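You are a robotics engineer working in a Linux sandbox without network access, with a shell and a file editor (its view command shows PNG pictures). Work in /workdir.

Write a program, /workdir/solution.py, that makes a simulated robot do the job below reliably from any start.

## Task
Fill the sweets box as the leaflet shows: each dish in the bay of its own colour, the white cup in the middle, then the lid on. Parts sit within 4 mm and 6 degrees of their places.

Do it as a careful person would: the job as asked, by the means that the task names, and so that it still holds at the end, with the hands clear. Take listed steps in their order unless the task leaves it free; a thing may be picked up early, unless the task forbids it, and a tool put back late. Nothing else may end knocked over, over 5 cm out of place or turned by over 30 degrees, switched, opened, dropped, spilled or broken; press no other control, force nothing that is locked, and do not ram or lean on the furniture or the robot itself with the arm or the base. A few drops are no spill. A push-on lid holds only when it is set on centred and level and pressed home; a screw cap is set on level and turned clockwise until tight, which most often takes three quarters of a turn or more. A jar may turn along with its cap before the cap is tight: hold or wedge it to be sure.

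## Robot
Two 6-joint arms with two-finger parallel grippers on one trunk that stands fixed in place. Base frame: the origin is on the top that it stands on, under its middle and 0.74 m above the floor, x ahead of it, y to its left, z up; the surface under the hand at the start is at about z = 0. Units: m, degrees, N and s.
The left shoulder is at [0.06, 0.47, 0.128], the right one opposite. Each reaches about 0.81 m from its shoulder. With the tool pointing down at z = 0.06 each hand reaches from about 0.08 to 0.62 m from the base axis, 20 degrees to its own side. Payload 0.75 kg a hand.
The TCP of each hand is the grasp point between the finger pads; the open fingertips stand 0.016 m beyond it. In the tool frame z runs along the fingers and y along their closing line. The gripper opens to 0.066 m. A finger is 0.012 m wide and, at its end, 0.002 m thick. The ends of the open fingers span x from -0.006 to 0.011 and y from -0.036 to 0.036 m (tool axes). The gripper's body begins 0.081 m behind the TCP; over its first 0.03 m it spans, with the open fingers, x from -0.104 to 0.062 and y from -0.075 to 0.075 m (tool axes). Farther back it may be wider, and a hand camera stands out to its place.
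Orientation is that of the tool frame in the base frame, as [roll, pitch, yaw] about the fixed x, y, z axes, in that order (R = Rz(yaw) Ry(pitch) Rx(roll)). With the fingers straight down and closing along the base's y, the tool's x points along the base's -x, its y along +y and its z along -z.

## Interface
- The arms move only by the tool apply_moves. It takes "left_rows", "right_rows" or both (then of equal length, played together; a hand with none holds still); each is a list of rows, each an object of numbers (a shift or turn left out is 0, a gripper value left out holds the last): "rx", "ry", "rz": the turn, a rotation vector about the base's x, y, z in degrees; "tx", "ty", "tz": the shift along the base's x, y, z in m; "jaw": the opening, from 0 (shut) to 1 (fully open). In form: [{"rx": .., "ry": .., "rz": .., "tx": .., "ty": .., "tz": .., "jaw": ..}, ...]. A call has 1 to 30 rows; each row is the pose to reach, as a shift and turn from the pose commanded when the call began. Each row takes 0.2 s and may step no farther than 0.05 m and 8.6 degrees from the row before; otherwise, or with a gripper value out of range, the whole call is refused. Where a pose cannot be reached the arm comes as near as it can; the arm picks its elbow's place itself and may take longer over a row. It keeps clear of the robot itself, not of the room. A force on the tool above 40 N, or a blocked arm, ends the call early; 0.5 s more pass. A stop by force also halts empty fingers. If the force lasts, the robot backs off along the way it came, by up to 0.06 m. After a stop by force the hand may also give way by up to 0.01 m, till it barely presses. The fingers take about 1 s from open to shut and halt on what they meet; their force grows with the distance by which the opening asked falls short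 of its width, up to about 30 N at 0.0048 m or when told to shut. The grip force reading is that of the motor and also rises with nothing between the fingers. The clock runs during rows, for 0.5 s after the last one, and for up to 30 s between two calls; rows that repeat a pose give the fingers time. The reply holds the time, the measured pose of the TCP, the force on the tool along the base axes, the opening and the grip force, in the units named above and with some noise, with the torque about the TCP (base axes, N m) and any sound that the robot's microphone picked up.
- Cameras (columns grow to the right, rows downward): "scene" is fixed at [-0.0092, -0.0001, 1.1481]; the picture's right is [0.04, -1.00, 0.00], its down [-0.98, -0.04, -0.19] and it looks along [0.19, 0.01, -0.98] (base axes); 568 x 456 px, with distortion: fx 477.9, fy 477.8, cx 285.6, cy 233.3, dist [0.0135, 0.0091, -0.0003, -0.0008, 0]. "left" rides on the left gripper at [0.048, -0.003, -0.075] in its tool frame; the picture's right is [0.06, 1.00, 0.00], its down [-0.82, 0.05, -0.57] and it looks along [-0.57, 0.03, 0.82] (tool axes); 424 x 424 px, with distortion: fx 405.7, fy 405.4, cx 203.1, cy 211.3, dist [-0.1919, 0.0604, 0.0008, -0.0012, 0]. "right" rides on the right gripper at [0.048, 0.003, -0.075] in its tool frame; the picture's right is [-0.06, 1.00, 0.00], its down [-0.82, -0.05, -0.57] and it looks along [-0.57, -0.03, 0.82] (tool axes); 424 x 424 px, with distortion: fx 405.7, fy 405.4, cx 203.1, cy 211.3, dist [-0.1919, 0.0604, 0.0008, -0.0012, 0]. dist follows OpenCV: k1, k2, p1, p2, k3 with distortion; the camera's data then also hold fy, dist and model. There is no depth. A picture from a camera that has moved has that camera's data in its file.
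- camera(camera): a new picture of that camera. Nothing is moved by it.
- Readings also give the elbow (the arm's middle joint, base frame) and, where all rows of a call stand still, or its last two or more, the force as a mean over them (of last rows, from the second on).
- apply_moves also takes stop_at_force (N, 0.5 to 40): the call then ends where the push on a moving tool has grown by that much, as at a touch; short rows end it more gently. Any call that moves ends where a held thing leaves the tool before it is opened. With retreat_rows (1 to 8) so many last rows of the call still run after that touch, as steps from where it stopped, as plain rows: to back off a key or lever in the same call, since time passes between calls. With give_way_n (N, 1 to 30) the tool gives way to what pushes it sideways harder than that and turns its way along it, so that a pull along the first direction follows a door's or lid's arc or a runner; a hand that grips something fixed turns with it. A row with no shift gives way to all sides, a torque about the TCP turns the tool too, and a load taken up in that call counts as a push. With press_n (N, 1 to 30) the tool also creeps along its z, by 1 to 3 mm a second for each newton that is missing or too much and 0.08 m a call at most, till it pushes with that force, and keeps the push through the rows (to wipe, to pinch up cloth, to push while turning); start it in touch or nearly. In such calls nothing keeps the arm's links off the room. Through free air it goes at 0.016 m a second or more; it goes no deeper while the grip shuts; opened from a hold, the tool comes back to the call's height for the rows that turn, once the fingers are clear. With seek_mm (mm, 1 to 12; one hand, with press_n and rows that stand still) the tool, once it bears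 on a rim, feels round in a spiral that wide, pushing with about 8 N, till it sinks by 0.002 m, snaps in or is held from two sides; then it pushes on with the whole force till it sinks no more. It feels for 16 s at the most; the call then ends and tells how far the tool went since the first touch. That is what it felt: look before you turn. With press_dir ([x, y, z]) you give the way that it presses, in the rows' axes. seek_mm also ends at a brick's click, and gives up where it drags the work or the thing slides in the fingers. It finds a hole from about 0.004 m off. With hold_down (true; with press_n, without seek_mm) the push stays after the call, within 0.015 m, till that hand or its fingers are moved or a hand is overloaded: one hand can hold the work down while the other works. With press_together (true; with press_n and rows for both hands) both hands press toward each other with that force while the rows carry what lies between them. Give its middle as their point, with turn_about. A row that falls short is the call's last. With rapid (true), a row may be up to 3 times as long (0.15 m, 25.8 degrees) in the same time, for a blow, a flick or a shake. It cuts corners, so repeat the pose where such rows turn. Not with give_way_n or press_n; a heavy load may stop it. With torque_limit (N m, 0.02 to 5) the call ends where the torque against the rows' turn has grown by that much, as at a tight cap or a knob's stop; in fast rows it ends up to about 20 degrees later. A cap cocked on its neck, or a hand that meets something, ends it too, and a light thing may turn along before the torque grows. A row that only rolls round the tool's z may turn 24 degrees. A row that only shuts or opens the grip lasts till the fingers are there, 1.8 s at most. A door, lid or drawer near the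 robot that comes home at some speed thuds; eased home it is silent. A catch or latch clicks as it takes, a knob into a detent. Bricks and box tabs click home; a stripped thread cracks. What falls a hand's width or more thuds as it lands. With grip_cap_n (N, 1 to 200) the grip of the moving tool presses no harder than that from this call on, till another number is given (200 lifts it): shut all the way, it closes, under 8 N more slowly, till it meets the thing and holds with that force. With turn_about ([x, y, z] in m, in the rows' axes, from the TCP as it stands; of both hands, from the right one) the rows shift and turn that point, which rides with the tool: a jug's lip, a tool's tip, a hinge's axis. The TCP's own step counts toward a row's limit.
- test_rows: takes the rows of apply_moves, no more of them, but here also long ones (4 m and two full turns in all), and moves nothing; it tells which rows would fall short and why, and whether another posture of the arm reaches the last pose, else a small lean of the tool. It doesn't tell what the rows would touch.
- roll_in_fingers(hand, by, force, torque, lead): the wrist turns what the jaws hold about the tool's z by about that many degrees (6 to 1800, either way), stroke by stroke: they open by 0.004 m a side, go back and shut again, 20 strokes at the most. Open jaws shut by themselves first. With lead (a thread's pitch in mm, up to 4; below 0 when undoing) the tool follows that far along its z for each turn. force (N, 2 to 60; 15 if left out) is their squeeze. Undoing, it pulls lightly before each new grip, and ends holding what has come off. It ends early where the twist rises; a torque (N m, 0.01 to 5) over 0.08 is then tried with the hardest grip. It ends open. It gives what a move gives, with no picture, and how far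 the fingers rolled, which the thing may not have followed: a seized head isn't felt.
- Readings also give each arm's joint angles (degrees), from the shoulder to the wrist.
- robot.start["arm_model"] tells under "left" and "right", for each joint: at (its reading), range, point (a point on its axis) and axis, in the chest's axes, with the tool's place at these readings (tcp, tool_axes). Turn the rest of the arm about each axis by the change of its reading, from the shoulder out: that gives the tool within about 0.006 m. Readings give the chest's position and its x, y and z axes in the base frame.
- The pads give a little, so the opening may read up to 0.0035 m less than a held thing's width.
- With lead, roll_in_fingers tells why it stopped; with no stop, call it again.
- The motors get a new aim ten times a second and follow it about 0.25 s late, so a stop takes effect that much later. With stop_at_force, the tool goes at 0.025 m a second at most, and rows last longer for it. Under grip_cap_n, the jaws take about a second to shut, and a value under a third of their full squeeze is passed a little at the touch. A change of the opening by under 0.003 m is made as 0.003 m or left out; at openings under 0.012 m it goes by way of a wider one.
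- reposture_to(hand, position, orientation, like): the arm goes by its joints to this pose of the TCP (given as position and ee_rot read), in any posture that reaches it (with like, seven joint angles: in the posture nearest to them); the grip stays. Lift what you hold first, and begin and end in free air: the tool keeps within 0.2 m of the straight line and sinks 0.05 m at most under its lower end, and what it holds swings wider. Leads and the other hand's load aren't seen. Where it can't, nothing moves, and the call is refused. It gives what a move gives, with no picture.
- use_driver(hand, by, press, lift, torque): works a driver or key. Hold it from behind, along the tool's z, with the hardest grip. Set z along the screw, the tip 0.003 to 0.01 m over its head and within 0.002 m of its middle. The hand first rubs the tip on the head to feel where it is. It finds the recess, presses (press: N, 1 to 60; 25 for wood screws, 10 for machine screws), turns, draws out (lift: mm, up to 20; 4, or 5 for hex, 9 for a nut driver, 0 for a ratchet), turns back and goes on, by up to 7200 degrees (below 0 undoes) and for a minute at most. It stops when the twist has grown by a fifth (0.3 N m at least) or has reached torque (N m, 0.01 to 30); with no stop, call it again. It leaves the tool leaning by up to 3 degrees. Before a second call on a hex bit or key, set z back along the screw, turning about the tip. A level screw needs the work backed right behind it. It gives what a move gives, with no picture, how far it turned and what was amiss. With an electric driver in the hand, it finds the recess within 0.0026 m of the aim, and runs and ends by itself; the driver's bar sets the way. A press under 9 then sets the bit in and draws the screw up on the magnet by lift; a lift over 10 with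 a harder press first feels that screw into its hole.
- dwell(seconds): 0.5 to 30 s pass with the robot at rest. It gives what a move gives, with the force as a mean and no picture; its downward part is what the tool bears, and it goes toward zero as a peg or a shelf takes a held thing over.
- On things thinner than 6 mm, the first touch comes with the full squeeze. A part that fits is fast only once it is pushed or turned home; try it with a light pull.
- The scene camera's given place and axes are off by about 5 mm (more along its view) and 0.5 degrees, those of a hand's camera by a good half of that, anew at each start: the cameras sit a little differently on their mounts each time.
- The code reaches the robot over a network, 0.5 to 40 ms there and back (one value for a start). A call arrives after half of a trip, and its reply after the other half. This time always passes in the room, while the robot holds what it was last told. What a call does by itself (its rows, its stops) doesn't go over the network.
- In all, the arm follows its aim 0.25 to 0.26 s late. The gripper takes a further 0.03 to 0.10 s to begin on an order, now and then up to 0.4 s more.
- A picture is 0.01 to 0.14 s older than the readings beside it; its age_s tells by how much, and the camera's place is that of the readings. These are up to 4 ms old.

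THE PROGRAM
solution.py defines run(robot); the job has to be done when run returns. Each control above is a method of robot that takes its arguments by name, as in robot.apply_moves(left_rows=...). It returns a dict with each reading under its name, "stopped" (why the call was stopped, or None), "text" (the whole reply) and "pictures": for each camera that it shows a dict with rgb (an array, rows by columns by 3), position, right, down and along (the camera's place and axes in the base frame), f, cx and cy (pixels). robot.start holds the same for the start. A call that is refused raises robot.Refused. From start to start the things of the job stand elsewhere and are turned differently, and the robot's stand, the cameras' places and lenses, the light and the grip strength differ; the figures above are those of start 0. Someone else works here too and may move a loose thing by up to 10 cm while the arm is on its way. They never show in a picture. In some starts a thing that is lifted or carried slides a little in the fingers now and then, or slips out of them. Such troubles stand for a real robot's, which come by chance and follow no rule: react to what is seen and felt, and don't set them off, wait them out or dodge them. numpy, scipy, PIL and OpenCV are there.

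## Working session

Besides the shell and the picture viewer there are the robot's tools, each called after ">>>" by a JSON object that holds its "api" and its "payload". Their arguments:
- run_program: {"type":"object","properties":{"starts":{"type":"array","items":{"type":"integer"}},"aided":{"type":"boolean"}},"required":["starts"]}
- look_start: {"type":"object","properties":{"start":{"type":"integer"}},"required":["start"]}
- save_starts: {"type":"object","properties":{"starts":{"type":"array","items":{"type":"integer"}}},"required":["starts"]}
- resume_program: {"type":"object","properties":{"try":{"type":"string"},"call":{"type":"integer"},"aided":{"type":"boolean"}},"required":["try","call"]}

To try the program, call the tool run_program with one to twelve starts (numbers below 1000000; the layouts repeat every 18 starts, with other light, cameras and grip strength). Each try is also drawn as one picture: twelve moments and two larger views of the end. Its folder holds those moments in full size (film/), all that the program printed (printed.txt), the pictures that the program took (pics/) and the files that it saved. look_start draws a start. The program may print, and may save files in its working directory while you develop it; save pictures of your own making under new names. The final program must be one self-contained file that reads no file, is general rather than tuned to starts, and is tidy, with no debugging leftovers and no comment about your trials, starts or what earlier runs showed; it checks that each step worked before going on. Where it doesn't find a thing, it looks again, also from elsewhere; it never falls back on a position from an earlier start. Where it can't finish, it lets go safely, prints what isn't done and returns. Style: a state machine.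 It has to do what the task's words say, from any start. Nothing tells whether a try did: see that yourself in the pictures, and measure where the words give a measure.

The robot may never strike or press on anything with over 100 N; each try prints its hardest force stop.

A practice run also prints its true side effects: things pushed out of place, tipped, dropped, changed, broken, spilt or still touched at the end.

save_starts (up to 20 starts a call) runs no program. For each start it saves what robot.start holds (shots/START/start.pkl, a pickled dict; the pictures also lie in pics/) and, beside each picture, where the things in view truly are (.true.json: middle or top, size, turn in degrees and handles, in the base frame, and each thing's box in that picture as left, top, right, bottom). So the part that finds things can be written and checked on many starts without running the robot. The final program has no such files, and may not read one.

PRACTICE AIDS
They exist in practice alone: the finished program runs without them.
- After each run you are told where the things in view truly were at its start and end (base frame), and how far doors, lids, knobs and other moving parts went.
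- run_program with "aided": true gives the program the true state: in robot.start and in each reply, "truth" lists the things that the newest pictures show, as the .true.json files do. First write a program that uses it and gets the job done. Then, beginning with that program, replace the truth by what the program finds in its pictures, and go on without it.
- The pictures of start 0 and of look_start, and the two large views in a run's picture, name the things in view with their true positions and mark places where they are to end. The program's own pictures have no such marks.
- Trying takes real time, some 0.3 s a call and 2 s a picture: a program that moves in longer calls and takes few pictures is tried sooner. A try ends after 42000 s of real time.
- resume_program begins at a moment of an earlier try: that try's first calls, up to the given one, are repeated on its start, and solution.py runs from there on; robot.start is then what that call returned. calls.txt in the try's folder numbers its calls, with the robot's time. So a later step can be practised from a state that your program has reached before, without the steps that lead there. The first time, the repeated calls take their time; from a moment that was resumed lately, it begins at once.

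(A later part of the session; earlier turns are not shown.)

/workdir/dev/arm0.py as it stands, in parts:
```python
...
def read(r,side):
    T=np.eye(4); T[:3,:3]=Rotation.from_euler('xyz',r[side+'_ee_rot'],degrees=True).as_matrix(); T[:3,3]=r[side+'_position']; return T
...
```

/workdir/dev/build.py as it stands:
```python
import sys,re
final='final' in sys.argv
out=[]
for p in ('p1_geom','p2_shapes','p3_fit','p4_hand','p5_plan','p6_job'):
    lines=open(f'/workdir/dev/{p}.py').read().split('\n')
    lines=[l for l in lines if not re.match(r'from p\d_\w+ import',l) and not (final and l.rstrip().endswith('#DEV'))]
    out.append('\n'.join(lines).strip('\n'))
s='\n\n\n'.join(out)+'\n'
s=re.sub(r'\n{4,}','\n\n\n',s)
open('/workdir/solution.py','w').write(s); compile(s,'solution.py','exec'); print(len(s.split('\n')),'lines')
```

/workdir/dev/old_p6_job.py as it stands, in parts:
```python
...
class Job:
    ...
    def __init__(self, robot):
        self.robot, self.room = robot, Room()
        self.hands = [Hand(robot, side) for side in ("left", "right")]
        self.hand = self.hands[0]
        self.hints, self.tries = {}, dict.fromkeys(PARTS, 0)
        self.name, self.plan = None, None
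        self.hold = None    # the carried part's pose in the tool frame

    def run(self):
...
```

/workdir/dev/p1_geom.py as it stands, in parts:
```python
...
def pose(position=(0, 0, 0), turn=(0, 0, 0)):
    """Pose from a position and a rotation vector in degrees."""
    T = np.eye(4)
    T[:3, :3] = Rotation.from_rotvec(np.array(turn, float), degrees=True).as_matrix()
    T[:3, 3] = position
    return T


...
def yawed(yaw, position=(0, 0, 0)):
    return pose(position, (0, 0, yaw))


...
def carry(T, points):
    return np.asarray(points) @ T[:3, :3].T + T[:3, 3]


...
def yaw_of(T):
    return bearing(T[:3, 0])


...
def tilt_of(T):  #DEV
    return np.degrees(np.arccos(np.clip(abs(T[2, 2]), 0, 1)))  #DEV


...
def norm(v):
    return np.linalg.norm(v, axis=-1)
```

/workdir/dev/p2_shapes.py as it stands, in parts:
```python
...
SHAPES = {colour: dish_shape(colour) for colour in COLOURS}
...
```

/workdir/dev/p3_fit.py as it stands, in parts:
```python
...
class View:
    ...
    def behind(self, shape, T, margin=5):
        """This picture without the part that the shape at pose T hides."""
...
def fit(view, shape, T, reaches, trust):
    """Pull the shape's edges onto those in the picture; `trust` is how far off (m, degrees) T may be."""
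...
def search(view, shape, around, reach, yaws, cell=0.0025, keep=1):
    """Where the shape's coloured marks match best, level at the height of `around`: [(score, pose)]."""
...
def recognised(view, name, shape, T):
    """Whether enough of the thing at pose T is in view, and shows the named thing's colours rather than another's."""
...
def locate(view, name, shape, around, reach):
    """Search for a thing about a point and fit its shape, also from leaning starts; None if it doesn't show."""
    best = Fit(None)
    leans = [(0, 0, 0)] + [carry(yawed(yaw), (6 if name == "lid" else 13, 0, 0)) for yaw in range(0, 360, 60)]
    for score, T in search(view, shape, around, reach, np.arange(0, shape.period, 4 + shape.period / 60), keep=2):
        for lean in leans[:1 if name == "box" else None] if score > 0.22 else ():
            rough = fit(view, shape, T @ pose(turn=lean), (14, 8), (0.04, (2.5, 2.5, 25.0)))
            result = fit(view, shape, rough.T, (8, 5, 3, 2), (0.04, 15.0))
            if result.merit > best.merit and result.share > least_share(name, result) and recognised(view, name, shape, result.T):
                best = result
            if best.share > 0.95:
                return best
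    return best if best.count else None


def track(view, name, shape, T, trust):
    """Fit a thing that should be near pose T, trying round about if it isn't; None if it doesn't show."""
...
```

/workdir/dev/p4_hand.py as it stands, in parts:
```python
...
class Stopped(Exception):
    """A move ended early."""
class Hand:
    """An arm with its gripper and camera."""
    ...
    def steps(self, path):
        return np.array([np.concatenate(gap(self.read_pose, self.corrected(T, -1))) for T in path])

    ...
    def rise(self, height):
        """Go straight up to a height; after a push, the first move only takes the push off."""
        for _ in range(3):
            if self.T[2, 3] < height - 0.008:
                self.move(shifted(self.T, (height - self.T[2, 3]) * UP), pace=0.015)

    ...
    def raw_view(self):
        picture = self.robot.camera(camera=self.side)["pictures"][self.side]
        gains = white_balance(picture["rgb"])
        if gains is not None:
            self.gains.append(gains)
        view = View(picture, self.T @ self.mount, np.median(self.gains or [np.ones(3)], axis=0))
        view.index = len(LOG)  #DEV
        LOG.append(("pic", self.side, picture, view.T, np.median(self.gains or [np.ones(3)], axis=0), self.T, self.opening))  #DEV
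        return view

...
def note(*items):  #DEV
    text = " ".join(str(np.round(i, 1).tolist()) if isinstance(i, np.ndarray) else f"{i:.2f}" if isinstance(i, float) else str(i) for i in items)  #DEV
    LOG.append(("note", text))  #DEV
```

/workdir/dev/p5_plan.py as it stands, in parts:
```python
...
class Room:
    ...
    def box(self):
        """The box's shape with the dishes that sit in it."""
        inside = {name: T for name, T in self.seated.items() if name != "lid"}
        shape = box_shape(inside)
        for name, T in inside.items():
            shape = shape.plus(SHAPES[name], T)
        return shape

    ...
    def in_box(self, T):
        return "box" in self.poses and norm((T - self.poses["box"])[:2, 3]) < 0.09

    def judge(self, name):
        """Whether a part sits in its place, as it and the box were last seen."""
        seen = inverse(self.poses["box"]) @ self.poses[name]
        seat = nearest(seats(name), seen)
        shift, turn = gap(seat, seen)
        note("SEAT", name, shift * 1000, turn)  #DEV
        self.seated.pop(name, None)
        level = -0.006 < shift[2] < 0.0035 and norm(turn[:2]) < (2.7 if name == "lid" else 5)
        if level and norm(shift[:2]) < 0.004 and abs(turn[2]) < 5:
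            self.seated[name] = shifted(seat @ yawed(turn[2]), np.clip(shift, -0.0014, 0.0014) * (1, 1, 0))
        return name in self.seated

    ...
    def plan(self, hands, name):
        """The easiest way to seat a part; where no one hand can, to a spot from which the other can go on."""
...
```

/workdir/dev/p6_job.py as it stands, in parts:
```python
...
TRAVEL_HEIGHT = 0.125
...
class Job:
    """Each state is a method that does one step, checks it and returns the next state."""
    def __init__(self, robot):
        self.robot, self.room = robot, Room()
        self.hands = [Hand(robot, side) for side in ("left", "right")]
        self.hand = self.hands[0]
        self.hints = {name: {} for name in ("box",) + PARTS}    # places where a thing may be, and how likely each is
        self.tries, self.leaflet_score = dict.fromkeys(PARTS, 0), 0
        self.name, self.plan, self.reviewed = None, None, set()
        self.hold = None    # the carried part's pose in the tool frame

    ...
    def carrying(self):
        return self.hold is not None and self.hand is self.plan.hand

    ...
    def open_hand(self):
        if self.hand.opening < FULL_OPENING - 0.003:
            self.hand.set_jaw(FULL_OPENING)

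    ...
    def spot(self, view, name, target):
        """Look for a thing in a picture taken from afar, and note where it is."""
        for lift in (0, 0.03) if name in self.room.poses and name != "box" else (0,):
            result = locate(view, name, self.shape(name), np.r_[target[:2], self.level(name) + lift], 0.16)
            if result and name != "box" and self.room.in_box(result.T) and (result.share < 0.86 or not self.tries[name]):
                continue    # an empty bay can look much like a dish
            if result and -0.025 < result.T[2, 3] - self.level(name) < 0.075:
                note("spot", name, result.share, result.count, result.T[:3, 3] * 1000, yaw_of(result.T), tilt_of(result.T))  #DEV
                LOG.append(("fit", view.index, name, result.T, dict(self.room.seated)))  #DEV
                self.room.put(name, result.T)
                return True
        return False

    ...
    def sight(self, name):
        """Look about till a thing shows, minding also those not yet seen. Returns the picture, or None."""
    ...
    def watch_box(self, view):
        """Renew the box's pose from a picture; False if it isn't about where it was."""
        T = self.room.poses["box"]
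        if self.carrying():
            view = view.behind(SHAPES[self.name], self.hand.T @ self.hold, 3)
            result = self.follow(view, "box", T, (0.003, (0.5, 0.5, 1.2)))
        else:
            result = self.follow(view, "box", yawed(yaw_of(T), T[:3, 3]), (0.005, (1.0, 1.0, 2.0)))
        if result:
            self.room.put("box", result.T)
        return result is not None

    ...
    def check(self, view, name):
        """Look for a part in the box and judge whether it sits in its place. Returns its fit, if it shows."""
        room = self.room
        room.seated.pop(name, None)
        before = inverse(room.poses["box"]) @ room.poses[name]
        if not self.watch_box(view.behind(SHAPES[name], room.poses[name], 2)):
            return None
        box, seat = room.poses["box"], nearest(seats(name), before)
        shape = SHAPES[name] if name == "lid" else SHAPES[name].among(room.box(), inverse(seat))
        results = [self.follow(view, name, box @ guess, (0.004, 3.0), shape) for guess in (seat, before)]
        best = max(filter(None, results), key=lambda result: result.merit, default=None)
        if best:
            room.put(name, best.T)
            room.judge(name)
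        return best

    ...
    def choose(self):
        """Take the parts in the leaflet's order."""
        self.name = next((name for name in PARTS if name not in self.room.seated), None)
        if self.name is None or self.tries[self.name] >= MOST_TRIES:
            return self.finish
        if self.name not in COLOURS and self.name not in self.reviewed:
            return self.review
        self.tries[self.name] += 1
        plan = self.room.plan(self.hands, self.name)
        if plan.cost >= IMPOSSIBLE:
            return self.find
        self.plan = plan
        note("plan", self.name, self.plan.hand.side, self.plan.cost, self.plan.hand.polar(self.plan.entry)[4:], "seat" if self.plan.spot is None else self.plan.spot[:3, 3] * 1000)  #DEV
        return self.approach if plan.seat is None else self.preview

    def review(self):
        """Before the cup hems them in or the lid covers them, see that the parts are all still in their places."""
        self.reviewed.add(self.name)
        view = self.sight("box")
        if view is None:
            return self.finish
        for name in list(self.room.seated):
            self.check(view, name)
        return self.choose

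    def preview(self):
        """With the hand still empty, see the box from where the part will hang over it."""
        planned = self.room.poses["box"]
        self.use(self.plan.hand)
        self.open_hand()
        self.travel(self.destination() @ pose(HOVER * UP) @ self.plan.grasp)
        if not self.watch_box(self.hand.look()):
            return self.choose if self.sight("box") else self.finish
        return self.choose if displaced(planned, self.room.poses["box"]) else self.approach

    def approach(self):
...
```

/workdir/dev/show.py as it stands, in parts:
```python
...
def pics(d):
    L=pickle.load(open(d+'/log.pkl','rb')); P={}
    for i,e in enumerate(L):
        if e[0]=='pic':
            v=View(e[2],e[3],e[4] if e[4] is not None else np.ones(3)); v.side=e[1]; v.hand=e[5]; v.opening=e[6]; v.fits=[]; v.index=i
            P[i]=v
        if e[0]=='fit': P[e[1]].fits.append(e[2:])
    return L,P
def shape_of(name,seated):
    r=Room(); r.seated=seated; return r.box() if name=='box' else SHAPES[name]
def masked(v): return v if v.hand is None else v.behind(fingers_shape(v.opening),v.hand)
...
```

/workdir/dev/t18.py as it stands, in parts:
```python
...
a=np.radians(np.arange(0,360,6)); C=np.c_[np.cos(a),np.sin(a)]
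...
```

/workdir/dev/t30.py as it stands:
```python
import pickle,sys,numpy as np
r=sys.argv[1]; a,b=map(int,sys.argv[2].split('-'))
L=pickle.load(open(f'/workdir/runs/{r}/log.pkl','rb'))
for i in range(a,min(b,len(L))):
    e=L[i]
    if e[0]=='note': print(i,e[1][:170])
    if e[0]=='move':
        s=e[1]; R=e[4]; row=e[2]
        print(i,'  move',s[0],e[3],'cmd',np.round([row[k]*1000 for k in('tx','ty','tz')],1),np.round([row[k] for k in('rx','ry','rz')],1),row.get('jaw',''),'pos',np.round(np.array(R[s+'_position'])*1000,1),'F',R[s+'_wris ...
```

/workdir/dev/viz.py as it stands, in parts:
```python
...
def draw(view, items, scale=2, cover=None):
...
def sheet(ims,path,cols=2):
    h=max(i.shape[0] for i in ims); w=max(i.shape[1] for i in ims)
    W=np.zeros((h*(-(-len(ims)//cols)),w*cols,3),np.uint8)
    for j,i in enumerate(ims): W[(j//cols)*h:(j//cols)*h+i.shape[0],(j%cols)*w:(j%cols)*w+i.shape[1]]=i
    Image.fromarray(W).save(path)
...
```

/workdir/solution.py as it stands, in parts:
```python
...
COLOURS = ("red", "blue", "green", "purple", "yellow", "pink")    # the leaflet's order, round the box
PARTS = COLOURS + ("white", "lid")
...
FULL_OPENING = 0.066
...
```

```bash
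cd /workdir/dev; cp ../runs/021_start58/log.pkl log58.pkl; python summ.py 021 | cut -c1-700; n=$(grep -m1 'plan white' ../runs/021_start58/notes.txt | cut -d' ' -f1); awk -v n=$n '$1>=n' ../runs/021_start58/notes.txt | cut -c1-130 | head -150
```

```text
021_start53 tries [1, 2, 1, 1, 1, 1, 1, 1] t 568.6 | seat xy 2.2 z -0.5..2.0 (0.1) tilt 0.6 yaw 0.6 | 292:STOP[stopped in row 6 (left hand): the held thing left the t] 293:recover:blue 298:find:blue
021_start54 tries [1, 1, 1, 2, 1, 2, 1, 1] t 566.5 | seat xy 1.5 z -0.5..2.1 (0.2) tilt 1.1 yaw 0.5 | 480:relay:purple 555:find:purple 835:relay:pink 910:find:pink
021_start55 tries [1, 1, 1, 1, 2, 2, 1, 1] t 576.3 | seat xy 1.9 z -1.6..1.3 (0.1) tilt 0.6 yaw 0.5 | 692:LOST:yellow 694:find:yellow 861:relay:pink 928:find:pink
021_start56 tries [1, 1, 1, 1, 1, 1, 1, 1] t 488.1 | seat xy 1.3 z -0.3..2.2 (0.3) tilt 0.8 yaw 0.7 | 
021_start57 tries [1, 1, 1, 1, 1, 1, 2, 1] t 530.7 | seat xy 1.9 z -1.3..1.6 (0.3) tilt 2.2 yaw 0.5 | 1007:STOP[stopped in row 5 (right hand): the held thing left the ] 1008:recover:white 1013:find:white
021_start58 tries [1, 1, 3, 2, 2, 2, 9, 0] t 860.0 | seat xy 12.5 z -1.2..6.1 (0.0) tilt 37.4 yaw 27.3 | 415:LOST:green 417:find:green 460:weak:green:0.7854985 467:STOP[stopped in row 6 (right hand): the held thing left the ] 468:recover:green 473:find:green 610:relay:purple 701:find:purple 832:relay:yellow 918:find:yellow 1058:relay:pink 1136:find:pink 1374:STOP[stopped in row 18 (right hand): the held thing left the] 1375:recover:white 1380:find:white 1386:LOST:white 1388:LOST:white 1393:weak:box:0.75386596 1395:LOST:white 1397:LOST:white 1404:weak:box:0.7030303 1426:LOST:box 1459:LOST:box 1496:LOST:box 1514:LOST:box 1536:LOST:box 1554:LOST:box 1572:LOST:box 1590:LOST:box
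021_start59 tries [1, 1, 2, 1, 1, 2, 1, 1] t 570.5 | seat xy 1.7 z -0.3..1.9 (0.1) tilt 0.8 yaw 0.4 | 371:LOST:green 373:find:green 781:relay:pink 879:find:pink
021_start60 tries [1, 1, 1, 1, 1, 2, 2, 2] t 618.5 | seat xy 1.9 z -0.7..1.9 (0.2) tilt 0.6 yaw 0.2 | 837:relay:pink 934:find:pink 1143:STOP[stopped in row 6 (right hand): the held thing left the ] 1144:recover:white 1149:find:white 1358:recover:lid 1360:STOP[stopped in row 1 (right hand): the held thing left the ] 1361:recover:lid 1364:find:lid
021_start61 tries [1, 1, 1, 1, 1, 2, 1, 1] t 565.8 | seat xy 1.6 z -0.2..2.1 (0.2) tilt 0.6 yaw 1.3 | 837:relay:pink 909:find:pink
021_start62 tries [1, 2, 1, 1, 1, 1, 1, 1] t 571.1 | seat xy 1.1 z -1.0..2.0 (0.2) tilt 2.3 yaw 0.6 | 310:LOST:blue 312:find:blue 1167:weak:box:0.77780694
1332 plan white right 0.00 [0.0, 0.0, 0.0] seat
1333 STATE preview white right 623.60
1339 track box 0.964018 643 moved [-0.5, -1.4, -0.8] [0.6, 0.3, -0.1]
1341 STATE approach white right 630.50
1347 track white 1.0 186 moved [-1.5, 1.4, 0.1] [0.0, 0.2, -0.1]
1349 off 0.02 [10.9, -2.1, -51.7] [-0.6, -0.1, -0.0]
1353 track white 1.0 266 moved [-0.1, -0.2, -0.2] [0.1, -0.0, 0.0]
1355 off 0.02 [1.4, 1.9, -0.6] [0.3, -0.1, 0.0]
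1359 track white 0.9968454 316 moved [-0.3, 0.1, 0.1] [-0.0, 0.1, -0.0]
1361 off 0 [-0.9, -0.5, -1.3] [0.3, -0.2, 0.1]
1362 STATE grip white right 639.40
1364 grip 50.20 32.60
1368 track white 0.9925373 266 moved [0.1, 0.6, 0.1] [-0.0, -0.0, 0.2]
1370 STATE deliver white right 642.80
1374 STOP stopped in row 18 (right hand): the held thing left the tool; the commanded pose is now the measured one
1375 STATE recover white right 649.00
1380 STATE find white right 652.60
1384 track box 0.80108994 588 moved [0.5, 0.7, 2.1] [0.9, -0.9, -0.0]
1386 track white LOST
1388 track white LOST
1393 track box 0.75386596 585 moved [2.6, -2.3, 0.6] [-0.4, -0.5, 0.2]
1395 track white LOST
1397 track white LOST
1404 track box 0.7030303 580 moved [-5.5, 4.5, 1.5] [1.4, 0.8, 0.0]
1406 track white 0.9701493 104 moved [0.2, 12.3, 6.4] [-36.6, 5.4, 27.9]
1408 track white 0.9608209 103 moved [-0.2, 12.0, 8.8] [-36.8, 4.8, 28.4]
1410 SEAT white [0.8, 12.5, 6.1] [-36.5, 8.2, 27.3]
1411 STATE choose white right 675.50
1412 plan white left 4.76 [0.0, 16.0, 0.0] seat
1413 STATE preview white right 675.50
1426 track box LOST
1428 lead box 0 1.00 0 [322.1, -64.0, 4.0]
1434 lead box 1 1.00 1 [322.1, -64.0, 4.0]
1443 lead box 2 1.00 2 [322.1, -64.0, 4.0]
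1449 spot box 0.6402196 634 [323.4, -66.0, 3.2] 3.27 1.10
1451 STATE choose white left 733.40
1452 plan white left 3.33 [0.0, 16.0, 0.0] seat
1453 STATE preview white left 733.40
1459 track box LOST
1461 lead box 0 1.00 0 [323.4, -66.0, 3.2]
1465 lead box 1 1.00 1 [323.4, -66.0, 3.2]
1474 lead box 2 1.00 2 [323.4, -66.0, 3.2]
1480 lead box 3 0.29 0 [320.0, 84.0, 30.0]
1484 spot box 0.76880735 419 [323.9, -65.1, 3.7] 2.57 0.79
1486 STATE choose white left 773.30
1487 plan white left 3.88 [0.0, 16.0, 0.0] seat
1488 STATE preview white left 773.30
1496 track box LOST
1498 lead box 0 1.00 0 [323.9, -65.1, 3.7]
1504 spot box 0.61959225 535 [322.2, -70.2, 5.5] 3.19 2.37
1506 STATE choose white left 790.10
1507 plan white left 4.51 [0.0, 16.0, 0.0] seat
1508 STATE preview white left 790.10
1514 track box LOST
1516 lead box 0 1.00 0 [322.2, -70.2, 5.5]
1526 spot box 0.6674082 600 [324.3, -65.9, 1.3] 3.47 1.41
1528 STATE choose white right 818.10
1529 plan white right 2.85 [0.0, -16.0, 0.0] seat
1530 STATE preview white right 818.10
1536 track box LOST
1538 lead box 0 1.00 0 [324.3, -65.9, 1.3]
1544 spot box 0.66401815 585 [324.2, -66.1, 2.3] 3.54 1.64
1546 STATE choose white right 826.80
1547 plan white right 3.68 [0.0, -16.0, 0.0] seat
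1548 STATE preview white right 826.80
1554 track box LOST
1556 lead box 0 1.00 0 [324.2, -66.1, 2.3]
1562 spot box 0.65466815 582 [324.6, -67.2, 2.3] 3.25 1.28
1564 STATE choose white right 835.90
1565 plan white right 3.36 [0.0, -16.0, 0.0] seat
1566 STATE preview white right 835.90
1572 track box LOST
1574 lead box 0 1.00 0 [324.6, -67.2, 2.3]
1580 spot box 0.6562996 584 [324.0, -66.4, 2.2] 3.48 1.35
1582 STATE choose white right 844.80
1583 plan white right 3.57 [0.0, -16.0, 0.0] seat
1584 STATE preview white right 844.80
1590 track box LOST
1592 lead box 0 1.00 0 [324.0, -66.4, 2.2]
1598 spot box 0.6561798 584 [324.4, -66.4, 2.4] 3.33 1.39
1600 STATE choose white right 854.00
1601 STATE finish white right 854.00
```

```bash
cd /workdir/dev; python t30.py 021_start58 1370-1382 | cut -c1-200; python show.py 021_start58 1383,1392,1403,1425,1448,1535,1543,1597 1.0
```

```text
1370 STATE deliver white right 642.80
1371   move r 4 cmd [-0.6  0.9 20.8] [-0. -0.  0.]  pos [ 249.8 -355.9  110.2] F [0.0, 0.4, -8.3] w 0.0502 32.5 
1373   move r 18 cmd [ 77.8 294.9  -0.3] [  1.8   1.4 -29.1]  pos [329.9 -60.9 108.3] F [-2.3, -3.0, -1.7] w 0.0 24.2 stopped in row 18 (right hand): the held thing left the tool; the commanded pose i
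1374 STOP stopped in row 18 (right hand): the held thing left the tool; the commanded pose is now the measured one
1375 STATE recover white right 649.00
1376   move r 1 cmd [0. 0. 0.] [0. 0. 0.]  pos [329.9 -60.9 108.4] F [-2.1, -3.3, -1.2] w 0.0 23.9 
1377   move r 2 cmd [0. 0. 0.] [0. 0. 0.] 1.0 pos [330.6 -60.8 108.1] F [4.2, 4.8, 0.8] w 0.0655 0.1 
1378   move r 3 cmd [ 0.1  0.1 22.6] [ 0.4 -0.3 -0. ]  pos [329.8 -61.5 119.5] F [0.5, -0.3, -6.7] w 0.0655 0.0 
1380 STATE find white right 652.60
1381   move r 18 cmd [-55.7 -62.   84.6] [-0.1 -1.4 83.6]  pos [ 276.3 -119.8  213.4] F [5.4, 8.1, 0.8] w 0.0655 0.1 
```

View /tmp/a.png

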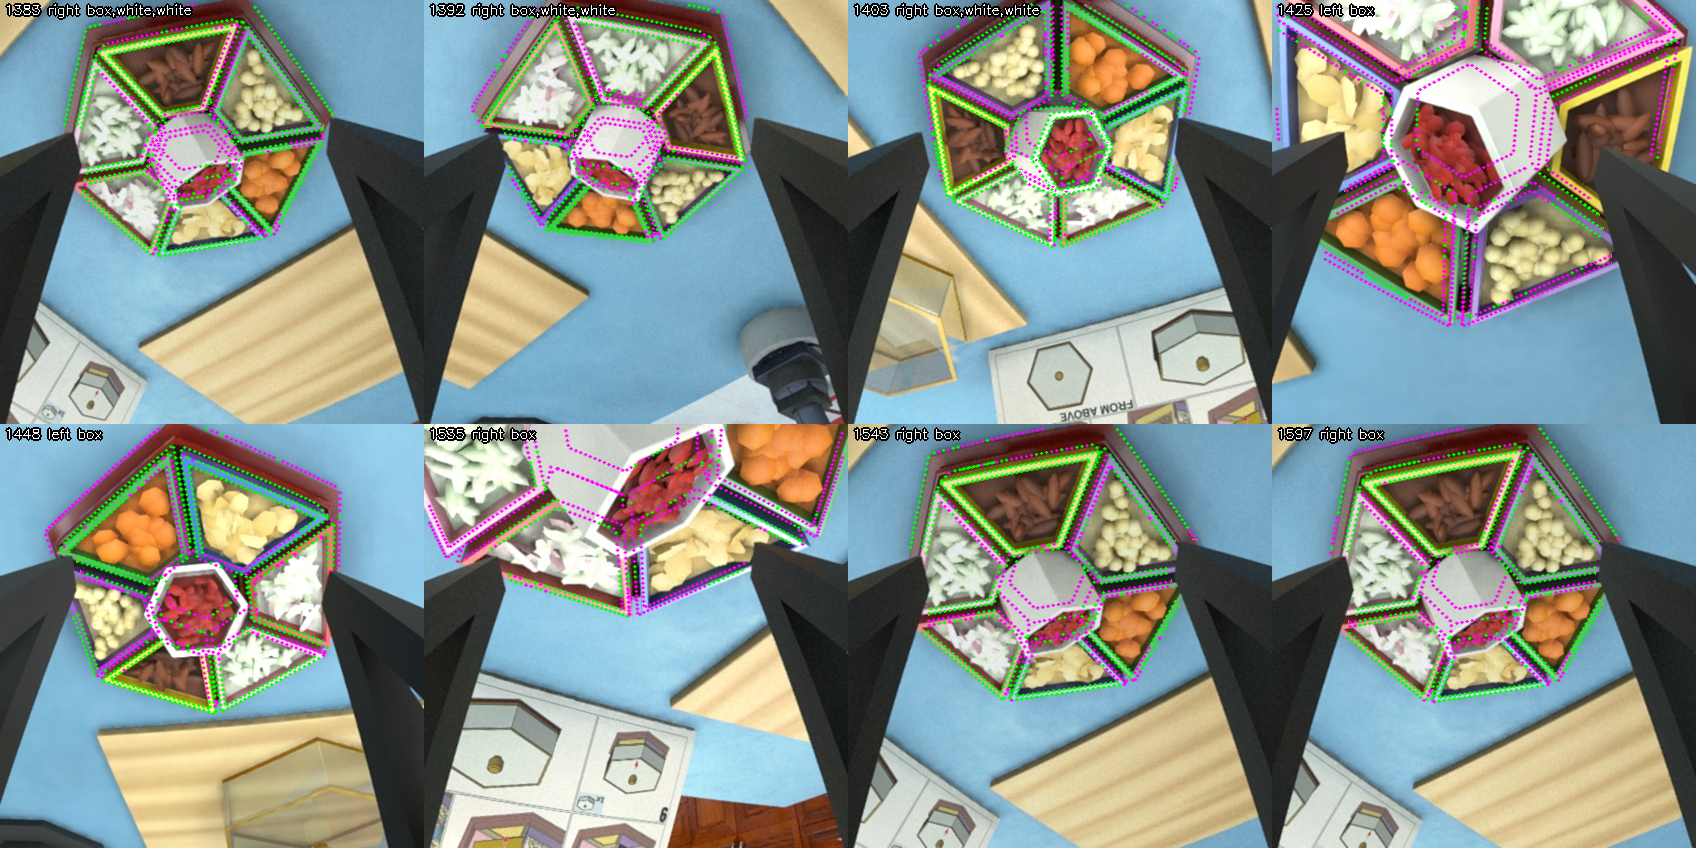

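```bash
cd /workdir/dev; cat > t50.py <<'E'
from show import *
import time
L,P=pics('/workdir/runs/021_start58')
cup=[e for e in L if e[0]=='fit' and e[1]==1403 and e[2]=='white'][0][3]
print(cup[:3,3],tilt_of(cup))
ims=[]
for i in (1383,1392,1403,1425,1448,1535,1543,1597):
    v=masked(P[i]); name,T,seated=P[i].fits[0]; s=shape_of('box',seated)
    w=v.behind(SHAPES['white'],cup,3); r=track(w,'box',s,yawed(yaw_of(T),T[:3,3]),(0.005,(1.,1.,2.)))
    print(i,'box',r and (round(r.share,2),r.count,np.round(r.T[:3,3]*1000,1)))
    if r: ims.append(draw(w,[(s,r.T)],1))
    shape=SHAPES['white']
    for lift in (0,0.03):
      for score,T in search(v,shape,(0.325,-0.065,0.049+lift),0.1,np.arange(0,60,5),keep=1):
        out=[]
        for ang in (13,28,42):
            t=time.time(); rs=[]
            for yaw in range(0,360,45):
                rough=fit(v,shape,T@pose(turn=carry(yawed(yaw),(ang,0,0))),(14,8),(0.04,(2.5,2.5,25.0))); rs.append(fit(v,shape,rough.T,(8,5,3,2),(0.04,15.)))
            b=max(rs,key=lambda r:r.merit); out.append((ang,round(float(b.share),2),b.count,int(tilt_of(b.T)),int(norm((b.T-cup)[:3,3])*1000),recognised(v,'white',shape,b.T)))
        print('   ',lift,round(score,2),int(norm((T-cup)[:2,3])*1000),out)
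sheet(ims,'/tmp/a.png',4)
E
python t50.py
```

```text
[ 0.32293843 -0.05283997  0.05930623] 35.665681414899105
1383 box (np.float32(0.82), 579, array([325.1, -66.1,   1.8]))
    0 0.56 6 [(13, 0.41, 48, 16, 17, True), (28, 0.44, 49, 30, 8, True), (42, 0.59, 65, 39, 19, True)]
    0.03 0.48 20 [(13, 0.42, 58, 16, 31, True), (28, 0.39, 49, 32, 42, True), (42, 0.36, 48, 39, 49, True)]
1392 box (np.float32(0.76), 584, array([327.7, -68.5,   2.5]))
    0 0.53 7 [(13, 0.41, 45, 17, 7, True), (28, 0.45, 55, 29, 15, True), (42, 0.53, 61, 40, 26, True)]
    0.03 0.44 25 [(13, 0.35, 42, 19, 26, True), (28, 0.44, 60, 32, 36, True), (42, 0.45, 67, 40, 48, True)]
1403 box (np.float32(0.71), 568, array([322.2, -64. ,   3.7]))
    0 0.79 5 [(13, 0.5, 53, 19, 18, True), (28, 0.94, 118, 36, 0, True), (42, 0.94, 118, 36, 0, True)]
    0.03 0.79 10 [(13, 0.45, 61, 8, 11, True), (28, 0.49, 57, 32, 6, True), (42, 0.55, 63, 45, 1, True)]
1425 box (np.float32(0.62), 502, array([319.5, -68.9,   4.2]))
    0 0.73 9 [(13, 0.79, 159, 35, 5, True), (28, 0.96, 202, 38, 5, True), (42, 0.4, 70, 45, 17, True)]
    0.03 0.51 14 [(13, 0.35, 72, 21, 28, True), (28, 0.31, 74, 26, 26, True), (42, 0.34, 88, 38, 33, True)]
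1448 box (np.float32(0.72), 624, array([323.2, -67.4,   1.6]))
    0 0.73 14 [(13, 0.83, 101, 21, 3, True), (28, 0.93, 105, 35, 2, True), (42, 0.82, 111, 41, 3, True)]
    0.03 0.78 7 [(13, 0.83, 110, 20, 4, True), (28, 0.92, 123, 33, 2, True), (42, 0.8, 108, 41, 3, True)]
1535 box (np.float32(0.61), 249, array([322.7, -64.6,   2.5]))
    0 0.58 9 [(13, 0.27, 44, 19, 11, True), (28, 0.49, 84, 31, 4, True), (42, 0.28, 47, 38, 7, True)]
    0.03 0.41 5 [(13, 0.32, 69, 16, 22, True), (28, 0.35, 71, 26, 17, True), (42, 0.48, 92, 43, 26, True)]
1543 box (np.float32(0.77), 554, array([324.1, -66.3,   2.5]))
    0 0.52 5 [(13, 0.36, 47, 17, 12, True), (28, 0.45, 55, 29, 10, True), (42, 0.41, 52, 39, 19, True)]
    0.03 0.44 20 [(13, 0.39, 57, 13, 27, True), (28, 0.35, 51, 28, 31, True), (42, 0.32, 42, 37, 29, True)]
1597 box (np.float32(0.77), 563, array([324.2, -67.2,   3.2]))
    0 0.52 6 [(13, 0.37, 47, 17, 7, True), (28, 0.37, 47, 25, 15, True), (42, 0.65, 84, 39, 19, True)]
    0.03 0.43 20 [(13, 0.38, 58, 11, 26, True), (28, 0.33, 49, 28, 34, True), (42, 0.37, 55, 44, 39, True)]
```

View /tmp/a.png

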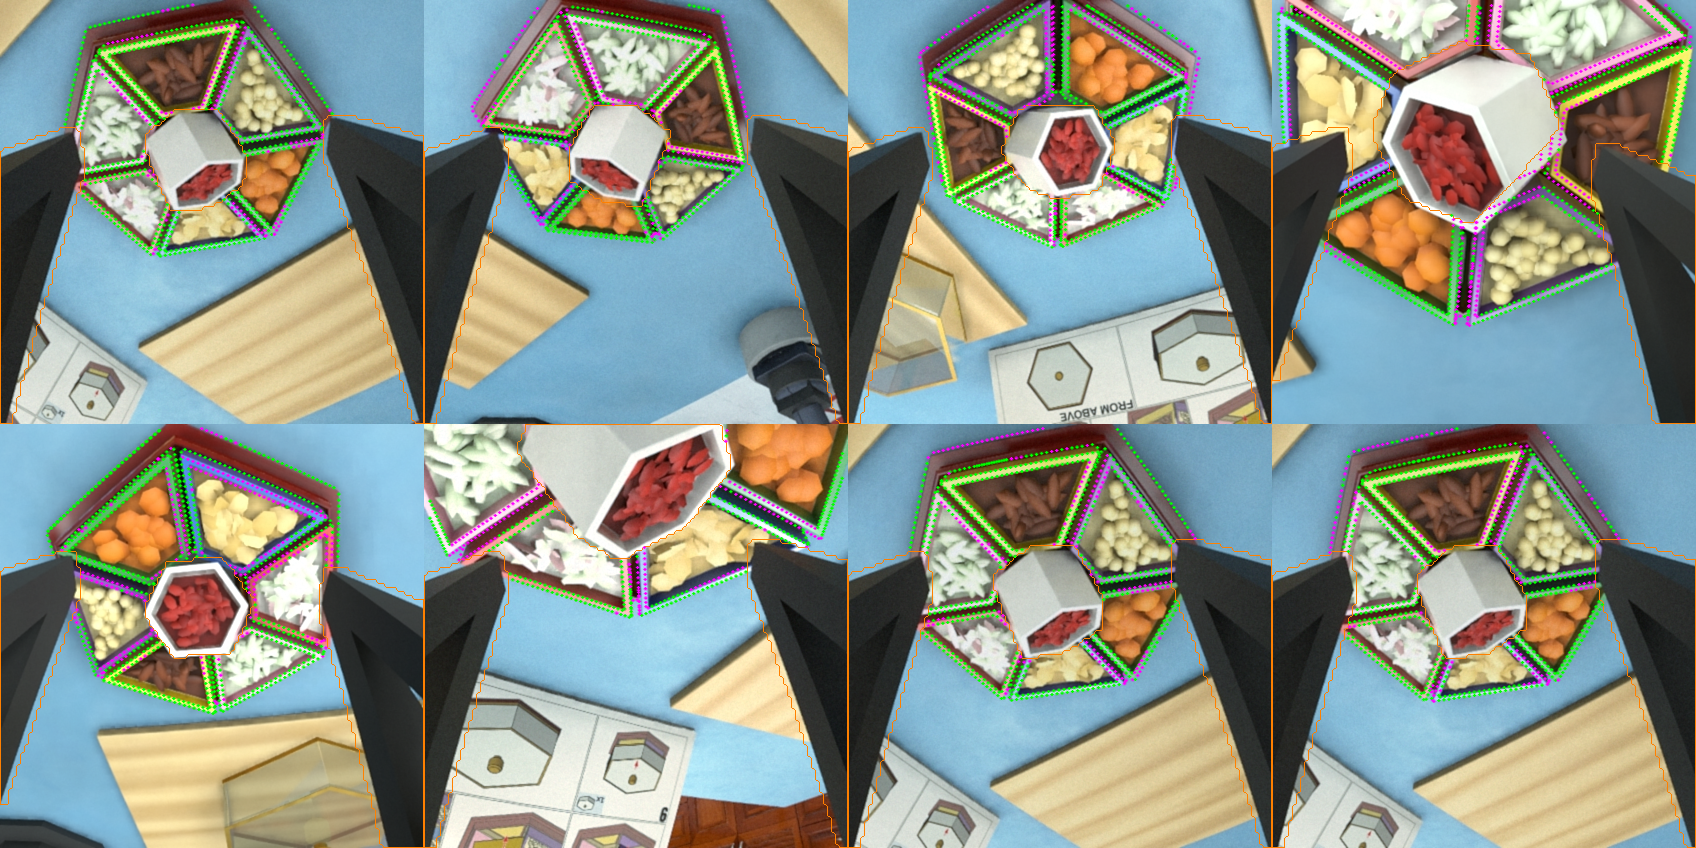

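```bash
cd /workdir/dev; python - <<'E'
def edit(path,pairs):
    s=open(path).read()
    for a,b in pairs:
        assert s.count(a)==1,a
        s=s.replace(a,b)
    open(path,'w').write(s)
edit('p3_fit.py',[('''    leans = [(0, 0, 0)] + [carry(yawed(yaw), (6 if name == "lid" else 13, 0, 0)) for yaw in range(0, 360, 60)]
''',''),
('''        for lean in leans[:1 if name == "box" else None] if score > 0.22 else ():
''','''        angles = {"box": (), "lid": (6, 14)}.get(name, (13, 28))[:2 if score > 0.4 else 1]
        leans = [(0, 0, 0)] + [carry(yawed(yaw), (angle, 0, 0)) for angle in angles for yaw in range(0, 360, 60)]
        for lean in leans if score > 0.22 else ():
''')])
edit('p5_plan.py',[('''    def judge(self, name):
''','''    def uncluttered(self, view):
        """A picture without the parts that lie loose on the box."""
        for name in PARTS:
            if name in self.poses and name not in self.seated and self.in_box(self.poses[name]):
                view = view.behind(SHAPES[name], self.poses[name], 2)
        return view

    def judge(self, name):
''')])
edit('p6_job.py',[
('''        self.name, self.plan, self.reviewed = None, None, set()
''','''        self.name, self.plan = None, None
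        self.review_before = {"white", "lid"}
'''),
('''        """Look for a thing in a picture taken from afar, and note where it is."""
''','''        """Look for a thing in a picture taken from afar, and note where it is."""
        view = self.room.uncluttered(view) if name == "box" else view
'''),
('''        T = self.room.poses["box"]
        if self.carrying():''','''        view, T = self.room.uncluttered(view), self.room.poses["box"]
        if self.carrying():'''),
('''        if not self.watch_box(view.behind(SHAPES[name], room.poses[name], 2)):
''','''        if not self.watch_box(view):
'''),
('''        if self.name not in COLOURS and self.name not in self.reviewed:
''','''        if self.name in self.review_before and self.room.seated:
'''),
('''        return self.approach if plan.seat is None else self.preview
''','''        return self.approach if plan.seat is None or self.room.in_box(self.room.poses[self.name]) else self.preview
'''),
('''        """Before the cup hems them in or the lid covers them, see that the parts are all still in their places."""
        self.reviewed.add(self.name)
''','''        """See that the parts are still in their places: after a mishap, and before the cup or the lid closes them in."""
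        self.review_before.discard(self.name)
'''),
('''            return self.choose if self.sight("box") else self.finish
''','''            return self.review
'''),
('''        self.open_hand()
        self.hand.rise(TRAVEL_HEIGHT)
        return self.find
''','''        self.open_hand()
        self.hand.rise(TRAVEL_HEIGHT)
        if self.name != "lid":
            self.review_before.add(self.name)
        return self.find
''')])
edit('p4_hand.py',[('''        picture = self.robot.camera(camera=self.side)["pictures"][self.side]
''','''        picture = self.robot.camera(camera=self.side)["pictures"][self.side]
''')])
s=open('build.py').read()
s=s.replace("open('/workdir/solution.py'","if 'drop' in sys.argv: s+=open('/workdir/dev/drop.py').read()\nopen('/workdir/solution.py'")
open('build.py','w').write(s)
E
cat > drop.py <<'E'


# ---- practice harness: let go of each part once in mid-carry
import os
_rng = np.random.default_rng(int(os.getcwd().split("start")[-1].split("_")[0]) + 1000)
_dropped, _deliver, _send, _recover = set(), Job.deliver, Hand.send, Job.recover
Hand.drop = False


def deliver(self):
    if self.name not in _dropped and self.plan.seat is not None and (self.name not in COLOURS or _rng.random() < 0.7):
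        _dropped.add(self.name)
        self.plan.hand.drop = True
    try:
        return _deliver(self)
    finally:
        self.plan.hand.drop = False


def send(self, steps, **jaw):
    if self.drop and len(steps) >= 7:
        self.drop = False
        k = int(len(steps) * _rng.uniform(0.35, 1.0))
        rows = self.rows(steps[:k + 2])
        for row in rows[self.side + "_rows"][k:]:
            row["jaw"] = min((self.opening + 0.01) / FULL_OPENING, 1)
        self.robot.apply_moves(**rows)
        self.reading = self.robot.dwell(seconds=1)
        for t in self.robot.camera(camera="scene").get("truth", []):
            if t.get("tilt", 0) > 18:
                note("TILTED", t["name"], t["tilt"], t["centre"])
        note("DROP", k, len(steps))
        raise Stopped("practice drop")
    _send(self, steps, **jaw)


Job.deliver, Hand.send = deliver, send
MOST_STOPS = 25
E
python build.py drop; grep -n "grip\|jaw" ../runs/021_start58/calls.txt | head -0; grep -n "left the tool" ../runs/021_start58/calls.txt | cut -c1-200; sed -n 1,3p ../runs/021_start58/calls.txt | cut -c1-200
```

```text
1593 lines
1 0.0 s camera
2 5.4 s apply_moves
3 5.4 s camera
```

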